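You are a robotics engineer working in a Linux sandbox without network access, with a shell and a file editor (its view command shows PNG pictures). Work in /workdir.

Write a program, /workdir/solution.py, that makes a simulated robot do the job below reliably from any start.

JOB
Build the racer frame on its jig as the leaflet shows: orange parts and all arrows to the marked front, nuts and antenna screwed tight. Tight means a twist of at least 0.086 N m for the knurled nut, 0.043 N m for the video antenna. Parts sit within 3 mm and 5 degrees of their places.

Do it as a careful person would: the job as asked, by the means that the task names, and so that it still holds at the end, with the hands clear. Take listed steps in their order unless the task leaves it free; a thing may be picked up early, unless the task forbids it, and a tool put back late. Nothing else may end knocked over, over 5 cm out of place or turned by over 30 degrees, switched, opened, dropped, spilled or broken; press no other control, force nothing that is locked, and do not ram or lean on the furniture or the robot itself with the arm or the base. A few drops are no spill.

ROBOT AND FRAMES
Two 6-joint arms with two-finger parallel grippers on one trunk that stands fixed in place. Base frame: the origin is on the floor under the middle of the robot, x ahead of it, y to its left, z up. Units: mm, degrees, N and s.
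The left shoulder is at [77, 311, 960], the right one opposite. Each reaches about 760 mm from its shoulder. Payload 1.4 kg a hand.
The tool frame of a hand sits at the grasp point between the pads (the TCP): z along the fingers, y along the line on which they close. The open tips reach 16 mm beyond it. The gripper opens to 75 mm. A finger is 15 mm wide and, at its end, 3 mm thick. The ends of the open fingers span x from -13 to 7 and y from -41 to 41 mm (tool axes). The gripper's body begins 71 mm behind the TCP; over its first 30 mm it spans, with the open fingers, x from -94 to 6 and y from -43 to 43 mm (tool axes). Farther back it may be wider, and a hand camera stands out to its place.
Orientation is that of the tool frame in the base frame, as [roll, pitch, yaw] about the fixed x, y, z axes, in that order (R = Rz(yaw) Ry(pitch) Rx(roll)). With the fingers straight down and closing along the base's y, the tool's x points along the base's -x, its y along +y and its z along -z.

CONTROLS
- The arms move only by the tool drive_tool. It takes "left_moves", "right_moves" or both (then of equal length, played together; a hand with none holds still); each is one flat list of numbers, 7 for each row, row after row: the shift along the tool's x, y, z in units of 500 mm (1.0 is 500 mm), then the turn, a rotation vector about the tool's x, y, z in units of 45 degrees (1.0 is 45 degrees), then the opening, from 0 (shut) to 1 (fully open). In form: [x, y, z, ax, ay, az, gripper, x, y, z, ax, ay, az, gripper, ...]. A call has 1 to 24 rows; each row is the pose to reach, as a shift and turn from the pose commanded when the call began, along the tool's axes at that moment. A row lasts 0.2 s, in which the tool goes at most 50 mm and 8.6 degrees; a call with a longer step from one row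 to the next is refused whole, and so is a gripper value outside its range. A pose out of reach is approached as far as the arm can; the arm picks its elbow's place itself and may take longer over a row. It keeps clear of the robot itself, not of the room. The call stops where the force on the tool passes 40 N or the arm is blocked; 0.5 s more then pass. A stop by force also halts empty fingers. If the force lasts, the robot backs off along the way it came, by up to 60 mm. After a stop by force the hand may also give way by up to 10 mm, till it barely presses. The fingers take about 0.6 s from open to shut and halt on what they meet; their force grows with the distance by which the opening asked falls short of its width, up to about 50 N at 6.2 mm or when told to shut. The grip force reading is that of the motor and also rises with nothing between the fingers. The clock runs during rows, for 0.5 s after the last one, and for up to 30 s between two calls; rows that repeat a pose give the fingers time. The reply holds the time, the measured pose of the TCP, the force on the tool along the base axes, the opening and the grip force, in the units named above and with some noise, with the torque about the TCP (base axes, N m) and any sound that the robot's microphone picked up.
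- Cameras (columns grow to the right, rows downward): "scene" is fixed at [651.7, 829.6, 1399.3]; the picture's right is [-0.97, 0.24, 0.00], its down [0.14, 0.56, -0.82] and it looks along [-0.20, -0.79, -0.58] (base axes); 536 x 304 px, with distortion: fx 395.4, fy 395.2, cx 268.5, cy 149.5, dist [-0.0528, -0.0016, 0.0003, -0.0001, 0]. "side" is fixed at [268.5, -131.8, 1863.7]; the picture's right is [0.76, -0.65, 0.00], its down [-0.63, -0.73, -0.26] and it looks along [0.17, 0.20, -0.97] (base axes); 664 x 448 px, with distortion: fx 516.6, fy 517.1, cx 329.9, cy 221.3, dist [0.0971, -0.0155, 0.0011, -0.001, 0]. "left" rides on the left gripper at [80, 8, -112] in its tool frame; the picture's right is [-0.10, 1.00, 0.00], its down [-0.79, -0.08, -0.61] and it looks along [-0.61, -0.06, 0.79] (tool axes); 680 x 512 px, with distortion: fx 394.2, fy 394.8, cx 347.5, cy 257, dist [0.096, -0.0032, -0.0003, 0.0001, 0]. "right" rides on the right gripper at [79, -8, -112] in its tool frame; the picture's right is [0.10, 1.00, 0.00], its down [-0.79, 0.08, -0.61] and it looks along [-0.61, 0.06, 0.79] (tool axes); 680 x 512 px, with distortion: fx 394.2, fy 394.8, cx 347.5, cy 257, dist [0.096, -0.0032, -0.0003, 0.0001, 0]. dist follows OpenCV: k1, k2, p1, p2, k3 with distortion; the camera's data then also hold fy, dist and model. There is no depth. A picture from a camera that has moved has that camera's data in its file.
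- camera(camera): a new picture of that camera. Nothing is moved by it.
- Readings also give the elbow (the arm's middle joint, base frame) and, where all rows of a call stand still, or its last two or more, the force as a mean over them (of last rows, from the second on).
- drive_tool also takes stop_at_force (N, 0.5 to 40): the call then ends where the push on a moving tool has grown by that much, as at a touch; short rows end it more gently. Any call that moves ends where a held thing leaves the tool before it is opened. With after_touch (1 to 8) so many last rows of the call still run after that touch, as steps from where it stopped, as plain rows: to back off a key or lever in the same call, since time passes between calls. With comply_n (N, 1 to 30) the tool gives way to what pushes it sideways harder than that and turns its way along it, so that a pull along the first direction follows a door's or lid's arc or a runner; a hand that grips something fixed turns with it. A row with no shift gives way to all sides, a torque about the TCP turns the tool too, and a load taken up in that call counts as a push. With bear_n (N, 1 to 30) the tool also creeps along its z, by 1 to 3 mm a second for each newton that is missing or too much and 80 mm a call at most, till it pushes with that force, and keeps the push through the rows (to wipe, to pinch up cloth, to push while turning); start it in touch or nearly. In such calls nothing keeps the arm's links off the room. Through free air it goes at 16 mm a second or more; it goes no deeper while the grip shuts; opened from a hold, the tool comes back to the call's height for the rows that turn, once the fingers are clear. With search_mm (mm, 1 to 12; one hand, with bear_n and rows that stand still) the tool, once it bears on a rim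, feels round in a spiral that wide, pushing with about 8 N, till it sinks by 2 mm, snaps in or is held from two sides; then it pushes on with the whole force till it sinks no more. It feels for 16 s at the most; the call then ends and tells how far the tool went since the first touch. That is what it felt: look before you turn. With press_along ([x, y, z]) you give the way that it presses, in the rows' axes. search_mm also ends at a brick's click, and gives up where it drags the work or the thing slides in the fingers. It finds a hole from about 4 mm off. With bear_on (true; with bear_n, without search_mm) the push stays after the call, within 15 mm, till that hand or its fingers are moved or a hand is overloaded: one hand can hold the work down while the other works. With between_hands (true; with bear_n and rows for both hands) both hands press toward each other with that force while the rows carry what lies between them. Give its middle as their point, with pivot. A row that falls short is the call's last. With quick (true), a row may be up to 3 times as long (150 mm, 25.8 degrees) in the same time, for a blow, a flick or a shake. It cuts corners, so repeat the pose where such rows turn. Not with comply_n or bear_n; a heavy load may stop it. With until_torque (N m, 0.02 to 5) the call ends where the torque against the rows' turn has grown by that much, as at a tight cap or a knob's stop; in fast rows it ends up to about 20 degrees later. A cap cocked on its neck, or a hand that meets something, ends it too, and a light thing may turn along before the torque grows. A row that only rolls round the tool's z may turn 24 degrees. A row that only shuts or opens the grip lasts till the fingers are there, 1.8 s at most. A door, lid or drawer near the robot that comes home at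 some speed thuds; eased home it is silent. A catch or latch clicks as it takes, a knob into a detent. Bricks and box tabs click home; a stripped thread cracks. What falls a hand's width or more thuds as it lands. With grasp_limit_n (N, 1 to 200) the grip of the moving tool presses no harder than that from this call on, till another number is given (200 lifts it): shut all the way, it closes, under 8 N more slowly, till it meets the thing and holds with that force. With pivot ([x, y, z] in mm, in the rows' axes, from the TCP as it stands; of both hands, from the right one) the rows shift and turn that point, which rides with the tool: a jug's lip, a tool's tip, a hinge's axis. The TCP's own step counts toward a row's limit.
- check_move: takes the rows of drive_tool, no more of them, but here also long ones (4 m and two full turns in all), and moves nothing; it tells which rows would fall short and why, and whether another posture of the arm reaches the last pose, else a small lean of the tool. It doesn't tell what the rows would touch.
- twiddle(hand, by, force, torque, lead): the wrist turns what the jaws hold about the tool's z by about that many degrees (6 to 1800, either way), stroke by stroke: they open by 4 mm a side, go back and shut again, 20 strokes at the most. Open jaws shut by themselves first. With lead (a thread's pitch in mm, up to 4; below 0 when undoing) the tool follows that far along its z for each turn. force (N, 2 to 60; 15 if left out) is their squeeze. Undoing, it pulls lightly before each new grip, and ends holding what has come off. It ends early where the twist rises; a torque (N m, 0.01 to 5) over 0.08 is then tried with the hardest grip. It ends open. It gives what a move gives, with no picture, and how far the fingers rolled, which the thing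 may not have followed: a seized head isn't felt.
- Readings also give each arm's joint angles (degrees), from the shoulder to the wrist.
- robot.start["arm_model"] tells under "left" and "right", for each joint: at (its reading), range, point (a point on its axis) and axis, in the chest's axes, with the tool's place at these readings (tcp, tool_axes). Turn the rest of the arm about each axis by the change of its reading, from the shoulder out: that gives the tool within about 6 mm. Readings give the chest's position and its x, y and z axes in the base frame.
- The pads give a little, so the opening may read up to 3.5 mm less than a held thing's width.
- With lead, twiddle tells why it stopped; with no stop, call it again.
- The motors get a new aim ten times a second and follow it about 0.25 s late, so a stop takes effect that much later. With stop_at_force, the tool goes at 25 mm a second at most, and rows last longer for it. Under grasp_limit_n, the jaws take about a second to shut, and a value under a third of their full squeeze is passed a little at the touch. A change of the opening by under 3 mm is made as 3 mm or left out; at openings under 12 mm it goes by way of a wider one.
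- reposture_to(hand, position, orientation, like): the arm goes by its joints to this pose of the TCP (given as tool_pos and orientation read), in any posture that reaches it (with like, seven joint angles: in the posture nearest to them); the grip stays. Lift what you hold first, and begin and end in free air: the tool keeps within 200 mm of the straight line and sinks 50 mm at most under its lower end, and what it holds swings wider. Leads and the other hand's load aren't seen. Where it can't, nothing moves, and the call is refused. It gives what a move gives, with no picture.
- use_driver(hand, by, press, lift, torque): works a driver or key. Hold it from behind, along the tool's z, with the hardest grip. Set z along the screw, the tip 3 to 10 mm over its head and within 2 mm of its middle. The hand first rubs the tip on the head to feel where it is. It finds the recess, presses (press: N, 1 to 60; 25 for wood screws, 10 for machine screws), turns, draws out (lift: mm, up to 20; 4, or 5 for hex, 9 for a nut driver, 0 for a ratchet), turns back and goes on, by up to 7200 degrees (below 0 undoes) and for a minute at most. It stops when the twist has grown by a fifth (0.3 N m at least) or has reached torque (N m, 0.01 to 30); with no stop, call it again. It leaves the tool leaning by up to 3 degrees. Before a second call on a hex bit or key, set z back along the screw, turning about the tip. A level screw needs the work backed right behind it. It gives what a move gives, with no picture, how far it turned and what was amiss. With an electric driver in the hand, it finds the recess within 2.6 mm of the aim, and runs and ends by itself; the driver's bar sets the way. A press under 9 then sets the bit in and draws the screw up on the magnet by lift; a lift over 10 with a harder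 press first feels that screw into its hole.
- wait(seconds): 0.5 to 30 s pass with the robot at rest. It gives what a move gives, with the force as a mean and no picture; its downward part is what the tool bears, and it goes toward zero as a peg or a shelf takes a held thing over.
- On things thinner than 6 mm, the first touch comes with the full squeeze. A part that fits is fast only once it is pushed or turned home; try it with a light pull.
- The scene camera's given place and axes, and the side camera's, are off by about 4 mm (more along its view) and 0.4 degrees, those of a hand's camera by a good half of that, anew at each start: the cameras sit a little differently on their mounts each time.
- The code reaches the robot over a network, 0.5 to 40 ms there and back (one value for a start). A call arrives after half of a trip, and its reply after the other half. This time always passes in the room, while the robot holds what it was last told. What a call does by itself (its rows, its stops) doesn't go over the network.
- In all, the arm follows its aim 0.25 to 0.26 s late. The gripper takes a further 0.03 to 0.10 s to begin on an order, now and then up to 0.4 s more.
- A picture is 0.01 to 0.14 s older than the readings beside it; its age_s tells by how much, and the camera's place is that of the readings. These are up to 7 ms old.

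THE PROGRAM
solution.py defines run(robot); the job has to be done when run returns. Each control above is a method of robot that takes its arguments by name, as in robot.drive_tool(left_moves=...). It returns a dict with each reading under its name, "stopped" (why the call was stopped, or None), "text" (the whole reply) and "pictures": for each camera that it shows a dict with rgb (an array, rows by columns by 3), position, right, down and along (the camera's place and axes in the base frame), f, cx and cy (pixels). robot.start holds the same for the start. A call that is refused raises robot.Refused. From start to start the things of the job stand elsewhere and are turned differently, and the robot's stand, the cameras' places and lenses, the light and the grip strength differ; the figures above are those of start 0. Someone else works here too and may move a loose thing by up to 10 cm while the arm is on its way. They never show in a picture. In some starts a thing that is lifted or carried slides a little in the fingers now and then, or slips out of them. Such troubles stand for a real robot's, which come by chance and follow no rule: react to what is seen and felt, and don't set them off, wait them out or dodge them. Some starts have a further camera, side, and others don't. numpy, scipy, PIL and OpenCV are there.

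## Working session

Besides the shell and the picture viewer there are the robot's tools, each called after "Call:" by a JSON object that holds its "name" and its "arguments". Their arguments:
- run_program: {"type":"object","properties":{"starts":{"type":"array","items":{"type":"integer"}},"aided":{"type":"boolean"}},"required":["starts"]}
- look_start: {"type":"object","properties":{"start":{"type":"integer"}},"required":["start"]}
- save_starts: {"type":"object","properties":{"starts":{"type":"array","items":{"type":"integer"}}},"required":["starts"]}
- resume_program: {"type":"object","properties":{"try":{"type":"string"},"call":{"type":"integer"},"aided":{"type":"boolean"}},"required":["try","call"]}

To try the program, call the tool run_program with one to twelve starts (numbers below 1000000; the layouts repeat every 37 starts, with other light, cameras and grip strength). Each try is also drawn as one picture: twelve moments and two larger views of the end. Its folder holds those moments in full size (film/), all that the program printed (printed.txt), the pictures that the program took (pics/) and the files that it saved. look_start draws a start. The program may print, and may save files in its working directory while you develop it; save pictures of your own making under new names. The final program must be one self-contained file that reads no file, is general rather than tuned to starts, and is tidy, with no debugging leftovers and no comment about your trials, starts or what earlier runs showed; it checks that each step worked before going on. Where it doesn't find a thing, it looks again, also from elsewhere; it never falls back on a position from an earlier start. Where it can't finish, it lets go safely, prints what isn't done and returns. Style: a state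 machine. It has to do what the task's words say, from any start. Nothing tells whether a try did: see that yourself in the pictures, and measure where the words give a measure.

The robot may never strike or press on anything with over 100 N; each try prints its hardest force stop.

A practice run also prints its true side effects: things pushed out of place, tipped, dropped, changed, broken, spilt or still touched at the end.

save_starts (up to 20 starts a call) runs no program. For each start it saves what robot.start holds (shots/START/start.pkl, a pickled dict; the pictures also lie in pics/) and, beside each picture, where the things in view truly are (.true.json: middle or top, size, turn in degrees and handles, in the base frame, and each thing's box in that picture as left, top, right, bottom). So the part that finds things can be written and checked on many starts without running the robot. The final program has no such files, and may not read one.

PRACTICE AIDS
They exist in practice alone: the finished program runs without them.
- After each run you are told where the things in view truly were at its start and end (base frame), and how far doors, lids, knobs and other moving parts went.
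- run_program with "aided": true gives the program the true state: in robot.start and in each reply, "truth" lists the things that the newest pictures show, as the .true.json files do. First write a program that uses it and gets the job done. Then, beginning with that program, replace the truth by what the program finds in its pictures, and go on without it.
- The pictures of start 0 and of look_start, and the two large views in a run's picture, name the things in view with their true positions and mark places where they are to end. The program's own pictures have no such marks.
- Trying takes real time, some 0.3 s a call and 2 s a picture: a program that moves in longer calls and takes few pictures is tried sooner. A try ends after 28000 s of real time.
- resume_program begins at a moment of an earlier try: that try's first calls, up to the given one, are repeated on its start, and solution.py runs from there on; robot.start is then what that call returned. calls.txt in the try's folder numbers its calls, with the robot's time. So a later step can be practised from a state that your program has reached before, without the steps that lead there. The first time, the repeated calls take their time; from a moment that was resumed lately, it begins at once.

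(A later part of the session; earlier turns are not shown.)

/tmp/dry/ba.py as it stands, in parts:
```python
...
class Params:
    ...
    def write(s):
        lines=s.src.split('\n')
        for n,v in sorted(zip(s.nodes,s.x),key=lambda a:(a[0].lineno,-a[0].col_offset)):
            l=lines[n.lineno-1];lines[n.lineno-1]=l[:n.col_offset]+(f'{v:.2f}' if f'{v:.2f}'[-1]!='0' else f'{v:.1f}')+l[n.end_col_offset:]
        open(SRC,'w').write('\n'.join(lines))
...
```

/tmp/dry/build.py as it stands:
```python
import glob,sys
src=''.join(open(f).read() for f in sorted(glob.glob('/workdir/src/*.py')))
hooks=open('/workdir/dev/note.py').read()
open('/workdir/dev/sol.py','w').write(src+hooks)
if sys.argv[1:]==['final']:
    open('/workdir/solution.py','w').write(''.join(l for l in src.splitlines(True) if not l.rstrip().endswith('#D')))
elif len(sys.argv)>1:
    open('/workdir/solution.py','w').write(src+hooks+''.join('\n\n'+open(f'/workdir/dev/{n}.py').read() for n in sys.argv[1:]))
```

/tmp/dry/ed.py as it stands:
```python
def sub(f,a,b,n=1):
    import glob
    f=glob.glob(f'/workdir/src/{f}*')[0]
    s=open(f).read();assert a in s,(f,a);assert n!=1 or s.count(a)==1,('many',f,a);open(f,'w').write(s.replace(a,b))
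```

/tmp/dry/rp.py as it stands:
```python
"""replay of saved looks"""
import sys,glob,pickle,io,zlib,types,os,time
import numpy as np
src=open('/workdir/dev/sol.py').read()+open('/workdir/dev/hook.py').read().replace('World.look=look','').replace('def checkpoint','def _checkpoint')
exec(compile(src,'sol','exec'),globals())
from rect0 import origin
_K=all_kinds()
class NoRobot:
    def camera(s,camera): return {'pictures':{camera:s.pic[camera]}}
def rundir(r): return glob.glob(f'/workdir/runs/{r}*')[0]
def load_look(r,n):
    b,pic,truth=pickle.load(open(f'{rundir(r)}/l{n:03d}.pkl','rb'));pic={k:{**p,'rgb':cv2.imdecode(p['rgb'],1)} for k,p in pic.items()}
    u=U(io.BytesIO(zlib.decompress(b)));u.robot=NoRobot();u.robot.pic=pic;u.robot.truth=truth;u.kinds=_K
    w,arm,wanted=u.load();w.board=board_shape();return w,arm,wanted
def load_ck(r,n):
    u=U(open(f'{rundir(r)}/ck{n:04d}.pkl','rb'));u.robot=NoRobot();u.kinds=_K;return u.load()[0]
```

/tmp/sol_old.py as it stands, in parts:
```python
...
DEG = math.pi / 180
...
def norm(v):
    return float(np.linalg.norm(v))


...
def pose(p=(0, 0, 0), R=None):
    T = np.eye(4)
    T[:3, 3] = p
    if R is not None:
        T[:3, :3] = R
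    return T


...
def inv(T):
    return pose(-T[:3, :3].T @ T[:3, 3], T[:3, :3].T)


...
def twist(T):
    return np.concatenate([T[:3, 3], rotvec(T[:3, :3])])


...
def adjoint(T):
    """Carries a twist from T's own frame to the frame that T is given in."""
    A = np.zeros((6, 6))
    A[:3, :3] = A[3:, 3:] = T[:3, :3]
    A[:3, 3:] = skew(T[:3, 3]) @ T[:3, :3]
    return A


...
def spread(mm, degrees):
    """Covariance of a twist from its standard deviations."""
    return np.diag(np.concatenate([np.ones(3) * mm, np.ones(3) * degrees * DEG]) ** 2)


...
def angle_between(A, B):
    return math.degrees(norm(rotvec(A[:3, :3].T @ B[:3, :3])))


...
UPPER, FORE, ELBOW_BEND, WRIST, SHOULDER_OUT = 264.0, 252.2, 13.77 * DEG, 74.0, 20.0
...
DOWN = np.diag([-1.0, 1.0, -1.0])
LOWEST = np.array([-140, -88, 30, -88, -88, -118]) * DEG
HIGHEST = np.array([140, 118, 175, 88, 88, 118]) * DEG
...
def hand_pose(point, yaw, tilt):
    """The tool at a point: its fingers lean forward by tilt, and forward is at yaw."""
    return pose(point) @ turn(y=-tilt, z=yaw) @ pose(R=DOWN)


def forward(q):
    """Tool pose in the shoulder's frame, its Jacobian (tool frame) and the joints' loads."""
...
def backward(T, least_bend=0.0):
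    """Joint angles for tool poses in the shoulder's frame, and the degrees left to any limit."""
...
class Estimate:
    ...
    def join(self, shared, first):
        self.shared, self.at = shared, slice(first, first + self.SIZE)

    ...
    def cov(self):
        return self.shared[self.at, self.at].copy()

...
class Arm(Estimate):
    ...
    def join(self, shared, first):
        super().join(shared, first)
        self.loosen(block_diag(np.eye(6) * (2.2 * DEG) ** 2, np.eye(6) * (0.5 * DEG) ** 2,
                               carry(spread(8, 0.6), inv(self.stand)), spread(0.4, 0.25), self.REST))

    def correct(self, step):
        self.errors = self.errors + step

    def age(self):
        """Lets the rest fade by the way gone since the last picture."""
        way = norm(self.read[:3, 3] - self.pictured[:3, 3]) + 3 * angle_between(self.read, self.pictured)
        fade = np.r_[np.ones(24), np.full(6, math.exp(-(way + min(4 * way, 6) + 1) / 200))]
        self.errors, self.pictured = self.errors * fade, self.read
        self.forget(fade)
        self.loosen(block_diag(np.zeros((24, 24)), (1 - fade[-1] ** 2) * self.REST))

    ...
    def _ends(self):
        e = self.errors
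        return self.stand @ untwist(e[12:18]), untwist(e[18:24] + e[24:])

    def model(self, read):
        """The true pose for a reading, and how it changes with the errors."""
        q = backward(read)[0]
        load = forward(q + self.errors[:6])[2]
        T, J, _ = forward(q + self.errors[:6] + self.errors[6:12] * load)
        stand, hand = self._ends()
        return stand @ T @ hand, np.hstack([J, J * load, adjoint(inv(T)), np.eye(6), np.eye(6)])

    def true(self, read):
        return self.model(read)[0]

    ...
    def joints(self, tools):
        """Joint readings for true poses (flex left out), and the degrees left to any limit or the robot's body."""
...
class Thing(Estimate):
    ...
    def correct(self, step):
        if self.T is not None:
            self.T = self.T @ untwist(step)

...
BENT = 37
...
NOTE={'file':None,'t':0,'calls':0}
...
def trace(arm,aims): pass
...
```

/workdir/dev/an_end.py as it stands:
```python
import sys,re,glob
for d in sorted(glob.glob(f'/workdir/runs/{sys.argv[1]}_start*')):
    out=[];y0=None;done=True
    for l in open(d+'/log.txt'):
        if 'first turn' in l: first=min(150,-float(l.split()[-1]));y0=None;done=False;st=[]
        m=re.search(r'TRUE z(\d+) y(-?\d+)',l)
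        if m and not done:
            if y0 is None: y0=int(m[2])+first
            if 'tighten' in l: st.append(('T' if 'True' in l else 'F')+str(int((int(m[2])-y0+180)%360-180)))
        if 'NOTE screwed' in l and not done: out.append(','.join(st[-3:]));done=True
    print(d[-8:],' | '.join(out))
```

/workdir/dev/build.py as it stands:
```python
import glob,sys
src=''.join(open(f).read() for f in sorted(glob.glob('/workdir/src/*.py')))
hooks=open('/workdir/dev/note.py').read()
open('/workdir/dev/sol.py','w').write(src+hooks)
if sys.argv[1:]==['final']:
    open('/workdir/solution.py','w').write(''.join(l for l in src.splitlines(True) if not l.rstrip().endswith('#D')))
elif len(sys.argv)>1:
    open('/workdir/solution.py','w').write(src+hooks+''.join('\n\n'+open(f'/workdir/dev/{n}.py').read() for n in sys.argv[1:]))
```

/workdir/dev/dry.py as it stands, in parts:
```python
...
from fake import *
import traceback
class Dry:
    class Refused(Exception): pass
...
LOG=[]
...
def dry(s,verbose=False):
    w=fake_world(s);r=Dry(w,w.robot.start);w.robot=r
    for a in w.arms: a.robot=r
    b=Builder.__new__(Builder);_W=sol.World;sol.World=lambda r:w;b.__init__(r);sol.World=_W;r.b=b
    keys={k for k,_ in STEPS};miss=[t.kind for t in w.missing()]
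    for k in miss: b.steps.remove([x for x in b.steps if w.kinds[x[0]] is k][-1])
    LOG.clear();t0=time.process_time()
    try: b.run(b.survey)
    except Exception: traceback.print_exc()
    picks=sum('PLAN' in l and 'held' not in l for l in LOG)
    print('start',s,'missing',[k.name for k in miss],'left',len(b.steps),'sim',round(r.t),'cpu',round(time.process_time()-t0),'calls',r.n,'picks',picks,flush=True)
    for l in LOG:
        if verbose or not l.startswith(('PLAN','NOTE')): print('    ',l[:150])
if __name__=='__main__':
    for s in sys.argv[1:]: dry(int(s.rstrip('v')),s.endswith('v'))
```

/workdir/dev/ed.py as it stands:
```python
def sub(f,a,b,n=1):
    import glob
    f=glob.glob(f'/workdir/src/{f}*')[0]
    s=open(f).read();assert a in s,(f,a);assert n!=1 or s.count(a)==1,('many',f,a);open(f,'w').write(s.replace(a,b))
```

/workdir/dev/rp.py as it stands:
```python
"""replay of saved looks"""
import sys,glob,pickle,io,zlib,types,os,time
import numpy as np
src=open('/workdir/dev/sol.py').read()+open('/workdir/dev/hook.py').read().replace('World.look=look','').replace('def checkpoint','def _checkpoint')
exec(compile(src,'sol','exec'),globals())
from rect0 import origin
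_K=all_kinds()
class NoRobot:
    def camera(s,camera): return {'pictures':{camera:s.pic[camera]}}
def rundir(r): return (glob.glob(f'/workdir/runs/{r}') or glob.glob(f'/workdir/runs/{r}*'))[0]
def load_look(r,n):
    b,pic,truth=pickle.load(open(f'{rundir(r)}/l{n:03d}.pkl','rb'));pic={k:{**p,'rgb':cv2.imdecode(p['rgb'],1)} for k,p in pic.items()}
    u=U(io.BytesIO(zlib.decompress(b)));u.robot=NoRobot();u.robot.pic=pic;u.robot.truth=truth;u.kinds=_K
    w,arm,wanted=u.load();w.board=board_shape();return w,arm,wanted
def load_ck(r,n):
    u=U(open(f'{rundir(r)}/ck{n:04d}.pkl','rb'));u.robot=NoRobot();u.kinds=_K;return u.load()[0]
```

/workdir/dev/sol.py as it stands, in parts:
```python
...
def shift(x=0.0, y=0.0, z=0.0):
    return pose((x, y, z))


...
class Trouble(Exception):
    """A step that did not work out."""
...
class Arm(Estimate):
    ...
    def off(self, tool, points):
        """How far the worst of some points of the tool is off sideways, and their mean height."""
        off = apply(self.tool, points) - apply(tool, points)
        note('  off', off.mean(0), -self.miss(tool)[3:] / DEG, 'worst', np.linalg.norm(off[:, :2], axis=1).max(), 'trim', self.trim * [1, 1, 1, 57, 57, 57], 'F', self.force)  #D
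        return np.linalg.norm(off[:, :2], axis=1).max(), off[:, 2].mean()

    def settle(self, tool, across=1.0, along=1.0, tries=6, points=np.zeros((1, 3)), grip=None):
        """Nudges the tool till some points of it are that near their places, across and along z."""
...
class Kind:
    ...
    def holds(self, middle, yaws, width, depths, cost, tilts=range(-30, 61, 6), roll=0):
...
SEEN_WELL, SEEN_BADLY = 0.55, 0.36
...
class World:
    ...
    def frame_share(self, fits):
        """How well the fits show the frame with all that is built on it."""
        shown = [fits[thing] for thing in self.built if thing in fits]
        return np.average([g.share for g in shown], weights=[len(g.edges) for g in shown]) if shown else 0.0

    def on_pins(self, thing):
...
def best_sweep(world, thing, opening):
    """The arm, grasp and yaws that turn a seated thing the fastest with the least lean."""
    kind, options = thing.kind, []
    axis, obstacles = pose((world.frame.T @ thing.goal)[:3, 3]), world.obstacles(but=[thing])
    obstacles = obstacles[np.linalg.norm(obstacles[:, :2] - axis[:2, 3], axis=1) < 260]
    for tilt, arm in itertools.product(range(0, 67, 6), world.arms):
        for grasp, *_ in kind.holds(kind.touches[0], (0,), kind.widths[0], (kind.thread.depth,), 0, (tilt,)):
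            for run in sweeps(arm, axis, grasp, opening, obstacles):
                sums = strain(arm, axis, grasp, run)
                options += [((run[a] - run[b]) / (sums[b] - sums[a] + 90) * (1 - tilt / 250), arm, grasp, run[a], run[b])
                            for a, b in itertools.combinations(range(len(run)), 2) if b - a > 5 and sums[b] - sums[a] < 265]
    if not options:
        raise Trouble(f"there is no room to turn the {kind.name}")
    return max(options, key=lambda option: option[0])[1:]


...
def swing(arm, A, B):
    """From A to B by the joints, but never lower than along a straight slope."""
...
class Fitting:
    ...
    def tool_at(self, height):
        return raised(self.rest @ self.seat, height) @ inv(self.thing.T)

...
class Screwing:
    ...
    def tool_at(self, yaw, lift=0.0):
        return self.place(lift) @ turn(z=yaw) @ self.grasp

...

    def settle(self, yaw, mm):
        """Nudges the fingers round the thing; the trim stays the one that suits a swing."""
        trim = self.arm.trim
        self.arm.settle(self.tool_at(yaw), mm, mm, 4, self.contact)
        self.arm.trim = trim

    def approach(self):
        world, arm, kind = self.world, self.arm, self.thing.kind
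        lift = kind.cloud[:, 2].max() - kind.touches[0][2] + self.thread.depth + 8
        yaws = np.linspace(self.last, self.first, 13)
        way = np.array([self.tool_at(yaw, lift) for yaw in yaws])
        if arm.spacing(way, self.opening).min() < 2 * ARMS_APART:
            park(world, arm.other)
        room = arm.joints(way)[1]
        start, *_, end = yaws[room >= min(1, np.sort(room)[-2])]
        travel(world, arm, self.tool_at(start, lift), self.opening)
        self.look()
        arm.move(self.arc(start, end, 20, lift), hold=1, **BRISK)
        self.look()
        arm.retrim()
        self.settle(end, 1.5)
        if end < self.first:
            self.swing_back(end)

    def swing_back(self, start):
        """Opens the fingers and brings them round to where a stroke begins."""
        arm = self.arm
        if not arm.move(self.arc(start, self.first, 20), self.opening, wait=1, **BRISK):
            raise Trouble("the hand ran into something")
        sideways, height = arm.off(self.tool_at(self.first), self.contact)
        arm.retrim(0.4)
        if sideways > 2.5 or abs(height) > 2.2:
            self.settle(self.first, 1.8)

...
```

```bash
cd /workdir/dev; python3 - <<'E'
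from ed import sub
sub('40','''def body_gap(T):''','''def offset_effect(q):
    """How zero errors of the joints turn the true joints in a posture.

    The robot makes up for the shift that they give the tool in the middle of its room, by a linear step.
    """
    T, J, _ = forward(q)
    J = J * [[1], [1], [1], [200], [200], [200]]
    return np.eye(6) - J.T @ np.linalg.solve(J @ J.T + 16 * np.eye(6), np.vstack([T[:3, :3].T @ MADE_UP, np.zeros((3, 6))]))


def body_gap(T):''')
sub('40','''    return q, room - 100 * np.maximum(cosine - 1, 0)

''','''    return q, room - 100 * np.maximum(cosine - 1, 0)


MADE_UP = DOWN @ forward(backward(hand_pose((400, 0, -100), 0, 0))[0])[1][:3]

''')
sub('40','''    REST, ASTRAY = spread(0.6, 0.15), spread(6, 1.5)
''','''    REST, ASTRAY = spread(0.6, 0.15), spread(6, 1.5)
    OFFSETS = np.array([0.7, 0.7, 0.7, 3.3, 2.0, 3.3]) * DEG
    FLEX, SAG = np.array([0, 0.06, 0.05, 0.3, 0.8, 0]) * DEG, np.array([0, 0, -2, 0, -DEG, 0])
''')
sub('40','''        self.errors = np.zeros(self.SIZE)
''','''        self.errors = np.r_[np.zeros(6), self.FLEX, self.SAG, np.zeros(12)]
''')
sub('40','''block_diag(np.eye(6) * (2.2 * DEG) ** 2, np.eye(6) * (0.5 * DEG) ** 2,''','''block_diag(np.diag(self.OFFSETS ** 2), np.eye(6) * (0.3 * DEG) ** 2,''')
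sub('40','''        load = forward(q + self.errors[:6])[2]
        T, J, _ = forward(q + self.errors[:6] + self.errors[6:12] * load)
        stand, hand = self._ends()
        return stand @ T @ hand, np.hstack([J, J * load, adjoint(inv(T)), np.eye(6), np.eye(6)])
''','''        effect = offset_effect(q)
        q = q + effect @ self.errors[:6]
        load = forward(q)[2]
        T, J, _ = forward(q + self.errors[6:12] * load)
        stand, hand = self._ends()
        return stand @ T @ hand, np.hstack([J @ effect, J * load, adjoint(inv(T)), np.eye(6), np.eye(6)])
''')
sub('40','''        """Joint readings for true poses (flex left out), and the degrees left to any limit or the robot's body."""
        stand, hand = self._ends()
        local = inv(stand) @ tools @ inv(hand)
        q, room = backward(local)
        q = q - self.errors[:6] - self.errors[6:12] * [0, 6, 4, 0.5, 0, 0]
        room = np.where(room < -12, room, np.minimum(q - LOWEST, HIGHEST - q).min(-1) / DEG)
        return q, np.minimum(room, (body_gap(local) - 18) / 2.5)

    def reading(self, tool):
        stand, hand = self._ends()
        q = backward(inv(stand) @ tool @ inv(hand))[0]
        read = forward(q - self.errors[:6] - self.errors[6:12] * forward(q)[2])[0]
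        return forward(backward(read, LOWEST[2] - ELBOW_BEND - DEG)[0])[0]
''','''        """Rough joint readings for true poses, and the degrees left to any limit or the robot's body."""
        stand, hand = self._ends()
        local = pose(MADE_UP @ self.errors[:6]) @ inv(stand) @ tools @ inv(hand)
        q, room = backward(local)
        q = q - self.errors[:6] - self.errors[6:12] * [0, 6, 4, 0.5, 0, 0]
        left = np.minimum(np.minimum(q - LOWEST, HIGHEST - q).min(-1) / DEG, self.elbow_room(q))
        return q, np.minimum(np.where(room < -12, np.minimum(room, left), left), (body_gap(local) - 18) / 2.5)

    def elbow_room(self, q):
        """The degrees by which the elbow may still straighten; a large made-up shift goes wrong on a stretched arm."""
        x, y, _ = -MADE_UP @ self.errors[:6]
        outward = x * np.cos(q[..., 0]) + y * np.sin(q[..., 0])
        return (q[..., 2] - LOWEST[2]) / DEG - 0.9 * np.maximum(np.abs(outward + 3) - 6, 0)

    def reading(self, tool):
        """The pose to command for a true pose, or for the nearest one that the elbow allows."""
        aim = tool
        for _ in range(3):
            q = self.joints(aim)[0]
            bend = q[2] - ELBOW_BEND - (self.elbow_room(q) + 3) * DEG
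            read = forward(backward(forward(q)[0], bend)[0])[0]
            aim = aim @ inv(self.true(read)) @ tool
        return read
''')
sub('70','''np.minimum(left, 0.7 * (q[..., 2] / DEG - 35) + taken * 3)''','''np.minimum(left, 0.7 * (arm.elbow_room(q) - 5) + taken * 3)''')
sub('70','''(q[..., 2] > BENT * DEG)''','''(arm.elbow_room(q) > 9)''')
sub('70',"BENT = 37\n","")
E
python3 build.py; cat > km7.py <<'E'
import sys
from rp import *
import rp
NOTE['print']=0
old={};exec(compile(open('/tmp/sol_old.py').read(),'old','exec'),old)
D=pickle.load(open('km.pkl','rb'));W=np.array([1,1,1,250,250,250.])
np.set_printoptions(precision=1,suppress=True,linewidth=200)
def mk(A,stand,read,new):
    a=A.__new__(A);a.stand=stand;a.errors=np.r_[np.zeros(6),A.FLEX,A.SAG,np.zeros(12)] if new else np.zeros(30);a.read=a.pictured=read;a.join(np.zeros((30,30)),0);return a
R={0:[],1:[]};worst=[];inverr=[]
for r in D:
  for hand in('left','right'):
    xs=[x for x in D[r] if x['hand']==hand and np.sqrt(np.trace(x['cov'][:3,:3]))<1.5]
    for new,A in enumerate((old['Arm'],Arm)):
        a=mk(A,xs[0]['stand'],xs[0]['read'],new);out=[]
        for i,x in enumerate(xs):
            far=norm(a.read[:3,3]-x['read'][:3,3])+3*angle_between(a.read,x['read'])
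            a.read=x['read'];a.age();Rm=spread(.4,.1)
            T,J=a.model(a.read);e=twist(inv(T)@x['T']);S=J@a.cov@J.T+Rm
            if far>40 or i==0: out.append((norm(e[:3]),norm(e[3:])/DEG,np.sqrt(e@np.linalg.solve(S,e)/6),backward(a.read)[0][2]/DEG))
            tot=np.zeros(30)
            for it in range(3):
                T,J=a.model(a.read);K=a.cov@J.T@np.linalg.inv(J@a.cov@J.T+Rm);st=K@(twist(inv(T)@x['T'])+J@tot)-tot;tot+=st;a.correct(st)
            a.shared[:]=a.cov-K@J@a.cov
            if new and i%5==0: t=a.true(a.read);rd=a.reading(t);inverr.append((norm(W*twist(inv(a.true(rd))@t)),a.joints(t)[1]))
        R[new].append(np.array(out))
for new in R:
    print('new' if new else 'old')
    for sl in (slice(0,1),slice(1,2),slice(2,4),slice(4,10),slice(10,None)):
        z=np.vstack([o[sl] for o in R[new]]);print('  ',sl,len(z),'median',np.median(z[:,:3],0).round(2),'p90',np.percentile(z[:,:3],90,0).round(2),'p99',np.percentile(z[:,:3],99,0).round(2))
z=np.array(inverr)
for a,b in((-50,-3),(-3,0),(0,5),(5,10),(10,200)):
    m=(z[:,1]>a)&(z[:,1]<=b);print('inverse',a,b,m.sum(),np.percentile(z[m,0],[50,90,100]).round(2) if m.any() else '')
E
python3 km7.py
```

```text
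old
   slice(0, 1, None) 48 median [8.4 3.7 0.7] p90 [20.5  6.3  1. ] p99 [24.2  7.8  1.4]
   slice(1, 2, None) 48 median [4.4 0.5 0.8] p90 [7.5 0.8 1.1] p99 [13.3  1.   1.6]
   slice(2, 4, None) 96 median [1.8 0.3 0.6] p90 [3.9 0.5 0.9] p99 [7.2 0.7 1.1]
   slice(4, 10, None) 288 median [1.1 0.2 0.6] p90 [2.  0.3 1. ] p99 [3.4 0.5 1.6]
   slice(10, None, None) 1573 median [0.8 0.1 0.5] p90 [1.6 0.2 1. ] p99 [4.8 0.5 2.7]
new
   slice(0, 1, None) 48 median [9.  3.5 0.6] p90 [19.5  6.2  0.8] p99 [26.   7.9  1.1]
   slice(1, 2, None) 48 median [2.4 0.3 0.5] p90 [3.8 0.6 0.7] p99 [6.4 0.7 0.9]
   slice(2, 4, None) 96 median [1.4 0.2 0.5] p90 [3.4 0.4 0.7] p99 [5.  0.5 0.9]
   slice(4, 10, None) 288 median [0.9 0.1 0.5] p90 [1.6 0.2 0.8] p99 [2.3 0.4 1.1]
   slice(10, None, None) 1573 median [0.7 0.1 0.5] p90 [1.3 0.2 0.9] p99 [3.4 0.6 1.8]
inverse -50 -3 1 [3.9 3.9 3.9]
inverse -3 0 21 [2.  2.9 3.5]
inverse 0 5 126 [0.  0.2 0.8]
inverse 5 10 173 [0.  0.  0.5]
inverse 10 200 1641 [0.  0.  0.1]
```

```bash
cd /workdir/dev; python3 - <<'E'
from ed import sub
sub('60','''        """How well the fits show the frame with all that is built on it."""
        shown = [fits[thing] for thing in self.built if thing in fits]
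        return np.average([g.share for g in shown], weights=[len(g.edges) for g in shown]) if shown else 0.0
''','''        """How well the fits show the frame with all that is built on it; a glimpse counts neither for nor against."""
        shown = [fits[thing] for thing in self.built if thing in fits]
        return np.average([SEEN_WELL] + [g.share for g in shown], weights=[128] + [len(g.edges) for g in shown])
''')
sub('70','''        for grasp, *_ in kind.holds(kind.touches[0], (0,), kind.widths[0], (kind.thread.depth,), 0, (tilt,)):
''','''        mid_pad = shift(x=np.clip((tilt - 45) / 11, -2.5, 1.5))
        for hold in kind.holds(kind.touches[0], (0,), kind.widths[0], (kind.thread.depth,), 0, (tilt,)):
            grasp = mid_pad @ hold[0]
''')
sub('70','''itertools.product(range(0, 67, 6), world.arms)''','''itertools.product(range(0, 73, 6), world.arms)''')
sub('75','''    def settle(self, yaw, mm):
        """Nudges the fingers round the thing; the trim stays the one that suits a swing."""
        trim = self.arm.trim
        self.arm.settle(self.tool_at(yaw), mm, mm, 4, self.contact)
        self.arm.trim = trim
''','''    def settle(self, yaw):
        """Nudges the fingers round the thing, rather low than high; the trim stays the one that suits a swing."""
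        arm, trim, tool = self.arm, self.arm.trim, self.tool_at(yaw, -0.8)
        for _ in range(4):
            if arm.settle(tool, 1.8, 2.5, 1, self.contact) or max(arm.off(tool, self.contact)) > 7:
                break
        arm.trim = trim
        if max(arm.off(tool, self.contact)) > 5:
            raise Trouble(f"the fingers do not get round the {self.thing.kind.name}")
''')
sub('75','''        self.settle(end, 1.5)''','''        self.settle(end)''')
sub('75','''        if sideways > 2.5 or abs(height) > 2.2:
            self.settle(self.first, 1.8)''','''        if sideways > 2.5 or not -4 < height < 2.2:
            self.settle(self.first)''')
E
python3 build.py; cat fake.py; python3 an_end.py 028
```

```text
from ba import *
import sol;sol.NOTE['print']=0
class R: pass
KEY={'orange motor arm':'orange','blue motor arm':'blue','arm clamp':'clamp','top plate':'top','speed controller':'speed','flight controller':'flight','knurled nut':'nut','camera cage':'cage','tail mount':'tail','video antenna':'antenna'}
_k=all_kinds();sol.all_kinds=lambda:_k
def fake_world(s):
    r=R();r.start=pickle.load(open(f'/workdir/shots/{s}/start.pkl','rb'));o=origin(s)+[0,0,741]
    sol.find_board=lambda r:pose(o);w=World(r)
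    for t in truth_things(s):
        if t['name'] not in KEY: continue
        kind=w.kinds[KEY[t['name']]];e,c,yaw=KINDS[t['name']];th=[x for x in w.things if x.kind is kind and x.T is None]
        if not th: continue
        rest=kind.rests[1 if t['tilt']>60 else 0];c=np.array(c,float)
        T=pose(np.array(t['centre'])-o)@turn(z=t['yaw']+yaw)@pose(R=rest[:3,:3])@pose(-c)
        if t['name']=='tail mount' and t['tilt']>60 and s in(3,6,19,31):
            T=pose(R=kind.rests[2+s%2][:3,:3]);T=pose(np.array(t['centre'])-o)@turn(z=t['yaw']+90-np.degrees(np.arctan2(T[1,2],T[0,2])))@T@pose(-c)
        low=apply(T,kind.cloud)[:,2].min();lv=min([0,-11,support(apply(T,kind.cloud))],key=lambda z:abs(z-low))
        th[0].set(raised(T,lv-low),spread(.3,.3))
    return w
def tdesc(T):
    y=T[:3,1];yaw=np.degrees(np.arctan2(-y[0],y[1]));f=np.array([np.cos(yaw*DEG),np.sin(yaw*DEG),0]);return f'y{yaw:.0f}t{np.degrees(np.arctan2(T[:3,2]@f,-T[2,2])):.0f}'
if __name__=='__main__':
  for s in map(int,sys.argv[1:]):
    w=fake_world(s);print('start',s,origin(s)[:2],[t.kind.name for t in w.missing()]);t0=time.time()
    for key,seat in STEPS:
        c=[t for t in w.things if t.kind is w.kinds[key] and t.goal is None and t.T is not None]
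        if not c: continue
        th=c[0];out=''
        for n in range(5):
            m=plan(w,th,seat)
            if m is None: out+=' NONE';break
            G=th.kind.grasps[m.grasp];out+=f" [{m.cost:.1f} {m.arm.hand[0]} w{th.kind.widths[m.grasp]:.0f} {tdesc(m.tool)}>{tdesc(m.place@G)} "+(f"rel{m.detail}]" if m.station.seat else f"@{m.place[0,3]:.0f},{m.place[1,3]:.0f}]")
            th.T=m.place
            if m.station.seat: break
        th.T=seat;th.goal=seat;print(f'  {key:7}',out)
    print('  time',round(time.time()-t0))
start122 T-24,T-30,T-31 | T-27,T-29,T-30 | T-28,T-34,T-34 | T-31,T-33,T-35
start125 T-26,T-33,T-33 | T-34,T-35,T-35 | T-20,T-21,T-22 | T-31,T-32,T-33
start129 T-27,T-28,T-29 | T-29,T-30,T-32 | T-27,T-28,T-30 | T-35,T-41,T-41
start130 T-27,T-28,T-30 | T-32,T-34,T-35 | T-36,T-37,T-39 | T-36,T-36,T-37 | T1,T0,T-1
start133 T-27,T-29,T-32 | T-38,T-47,T-49 | T-27,T-29,T-29 | T-33,T-37,T-38
start134 T-34,T-38,T-40 | T-31,T-34,T-35 | T-27,T-32,T-34 | T-38,T-42,T-45 | T-1,T-1,T-1
start136 T152,T152,T152 | T-30,T-31,T-31 | T-40,T-61,T-61 | T-20,T-24,T-28 | T0,T0,T0
start139 T-27,T-31,T-33 | T-28,T-34,T-35 | T-23,T-25,T-26 | T-95,T-95,T-95
start141 T-30,T-35,T-36 | T-27,T-32,T-33 | T-22,T-26,T-29 | T-146,T-148,T-151 | T1,T0,T0
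start143 T-26,T-28,T-29 | T-43,T-47,T-51 | T-27,T-31,T-35 | T-34,T-36,T-38 | T3,T0,T0
start144 T-36,T-36,T-36 | T-43,T-43,T-44 | T-29,T-31,T-31 | T-55,T-56,T-56
start146 T-131,T-131,T-131 | T-32,T-31,T-37 | T-30,T-32,T-33 | T-27,T-30,T-30 | T-1,T-2,T-2
```

```bash
cd /workdir/dev; python3 - <<'E'
s=open('dry.py').read()
s=s.replace("    for a in w.arms: a.robot=r\n","    for a in w.arms: a.robot=r;a.errors[3]=float(os.environ.get('OFF3',0))*DEG\n").replace("import traceback\n","import traceback,os\n")
s=s.replace("if verbose or not l.startswith(('PLAN','NOTE')): print('    ',l[:150])","if verbose or not l.startswith(('PLAN','NOTE')): print('    ',l[:150])\n    print('    ',[l[11:] for l in LOG if 'sweep' in l])")
open('dry.py','w').write(s)
E
(OFF3=-6.5 timeout 570 python3 dry.py 0 9 > /tmp/a0 2>&1 & OFF3=6 timeout 570 python3 dry.py 0 9 > /tmp/a1 2>&1; wait); cat /tmp/a0 /tmp/a1
```

```text
start 0 missing [] left 0 sim 1527 cpu 45 calls 608 picks 19
     ['left y10t48 10 -50', 'right y55t54 55 -5', 'left y15t36 15 -60', 'right y65t42 65 -10', 'left y10t66 10 -55']
start 9 missing [] left 0 sim 1469 cpu 47 calls 591 picks 18
     ['left y5t54 5 -55', 'right y50t48 50 -10', 'left y10t42 10 -65', 'right y60t36 60 -15', 'right y55t66 55 -10']
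start 0 missing [] left 0 sim 1480 cpu 44 calls 578 picks 18
     ['left y15t42 15 -65', 'right y60t42 60 0', 'left y25t30 25 -80', 'right y65t30 65 -5', 'left y10t54 10 -60']
start 9 missing [] left 0 sim 1464 cpu 45 calls 575 picks 18
     ['left y-0t42 0 -60', 'right y65t42 65 -15', 'left y5t30 5 -65', 'right y80t30 80 -25', 'right y60t54 60 -10']
```

```bash
cd /workdir/dev; (OFF3=-6.5 timeout 575 python3 dry.py 7 11 20 2 10 26 16 31 34 3 6 > /tmp/a0 2>&1 & OFF3=6 timeout 575 python3 dry.py 7 11 20 2 10 26 16 31 34 3 6 > /tmp/a1 2>&1; wait); cat /tmp/a0 /tmp/a1 | cut -c1-150
```

```text
start 7 missing [] left 0 sim 1538 cpu 45 calls 618 picks 20
     ['left y10t48 10 -50', 'right y55t54 55 -5', 'left y15t36 15 -60', 'right y65t42 65 -10', 'left y10t66 10 -55']
start 11 missing [] left 0 sim 1525 cpu 42 calls 606 picks 18
     ['left y10t48 10 -50', 'right y55t54 55 -5', 'left y15t36 15 -60', 'right y65t42 65 -10', 'left y10t66 10 -55']
start 20 missing [] left 0 sim 1607 cpu 54 calls 640 picks 21
     ['left y10t48 10 -50', 'right y55t54 55 -5', 'left y15t36 15 -60', 'right y65t42 65 -10', 'left y10t66 10 -55']
start 2 missing [] left 0 sim 1421 cpu 41 calls 594 picks 19
     ['right y50t48 50 -5', 'right y55t48 55 -20', 'right y60t36 60 -10', 'right y55t30 55 -15', 'right y55t60 55 -15']
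start 10 missing [] left 0 sim 1453 cpu 46 calls 570 picks 20
     ['right y55t48 55 -20', 'right y50t42 50 -25', 'right y55t30 55 -15', 'right y65t30 65 -35', 'right y50t54 50 -20']
start 26 missing [] left 0 sim 1403 cpu 46 calls 552 picks 19
     ['right y55t48 55 -20', 'right y50t42 50 -25', 'right y55t30 55 -15', 'right y65t30 65 -35', 'right y50t54 50 -20']
start 16 missing [] left 0 sim 1242 cpu 43 calls 417 picks 15
     ['left y25t24 25 -95', 'right y105t12 105 -40', 'left y75t6 75 -155', 'right y150t0 150 -85', 'right y80t30 80 -20']
start 31 missing [] left 0 sim 1454 cpu 66 calls 534 picks 19
     ['left y25t36 25 -65', 'left y15t42 15 -65', 'left y45t24 45 -85', 'left y15t24 15 -70', 'left y15t48 15 -60']
start 34 missing [] left 0 sim 1204 cpu 64 calls 404 picks 16
     ['right y105t18 105 -50', 'right y140t6 140 -90', 'right y150t0 150 -85', 'right y145t0 145 -90', 'right y80t24 80 -30']
start 3 missing [] left 0 sim 1466 cpu 68 calls 594 picks 20
start 7 missing [] left 0 sim 1546 cpu 48 calls 602 picks 20
     ['left y15t42 15 -65', 'right y60t42 60 0', 'left y25t30 25 -80', 'right y65t30 65 -5', 'left y10t54 10 -60']
start 11 missing [] left 0 sim 1509 cpu 42 calls 588 picks 18
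     ['left y15t42 15 -65', 'right y60t42 60 0', 'left y25t30 25 -80', 'right y65t30 65 -5', 'left y10t54 10 -60']
start 20 missing [] left 0 sim 1498 cpu 52 calls 589 picks 19
     ['left y15t42 15 -65', 'right y60t42 60 0', 'left y25t30 25 -80', 'right y65t30 65 -5', 'left y10t54 10 -60']
start 2 missing [] left 0 sim 1365 cpu 35 calls 509 picks 17
     ['right y65t42 65 -15', 'right y65t36 65 -25', 'right y80t30 80 -25', 'right y80t24 80 -40', 'right y60t48 60 -15']
start 10 missing [] left 0 sim 1368 cpu 41 calls 530 picks 18
     ['right y60t36 60 -20', 'right y55t30 55 -25', 'right y80t24 80 -35', 'right y85t18 85 -50', 'right y50t42 50 -20']
start 26 missing [] left 0 sim 1317 cpu 37 calls 511 picks 17
     ['right y60t36 60 -20', 'right y55t30 55 -25', 'right y80t24 80 -35', 'right y85t18 85 -50', 'right y50t42 50 -20']
start 16 missing [] left 0 sim 1258 cpu 51 calls 406 picks 15
     ['right y150t12 150 -75', 'right y150t6 150 -85', 'right y160t0 160 -75', 'right y155t0 155 -80', 'right y90t18 90 -25']
start 31 missing [] left 0 sim 1375 cpu 60 calls 487 picks 18
     ['left y35t24 35 -75', 'left y20t30 20 -75', 'left y90t6 90 -140', 'left y45t18 45 -105', 'left y20t36 20 -65']
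start 34 missing [] left 0 sim 1247 cpu 68 calls 407 picks 17
     ['right y150t6 150 -80', 'right y145t0 145 -90', 'right y155t0 155 -80', 'right y150t0 150 -90', 'right y140t12 140 -85']
start 3 missing [] left 0 sim 1385 cpu 57 calls 491 picks 17
     ['left y25t30 25 -75', 'right y75t36 75 -15', 'left y50t18 50 -110', 'right y95t24 95 -25', 'left y15t42 15 -70']
start 6 missing [] left 0 sim 1327 cpu 58 calls 472 picks 18
     ['right y75t24 75 -30', 'right y75t18 75 -40', 'right y140t12 140 -90', 'right y135t6 135 -95', 'right y60t30 60 -20']
```

```bash
cd /workdir; cp -r src old/src_029; python3 dev/build.py hook; cat dev/cfg.json; df -h /workdir | tail -1; du -sh runs
```

```text
{"max_wall":7000}
/dev/vda        252G   29G   53G  35% /
27G	runs
```

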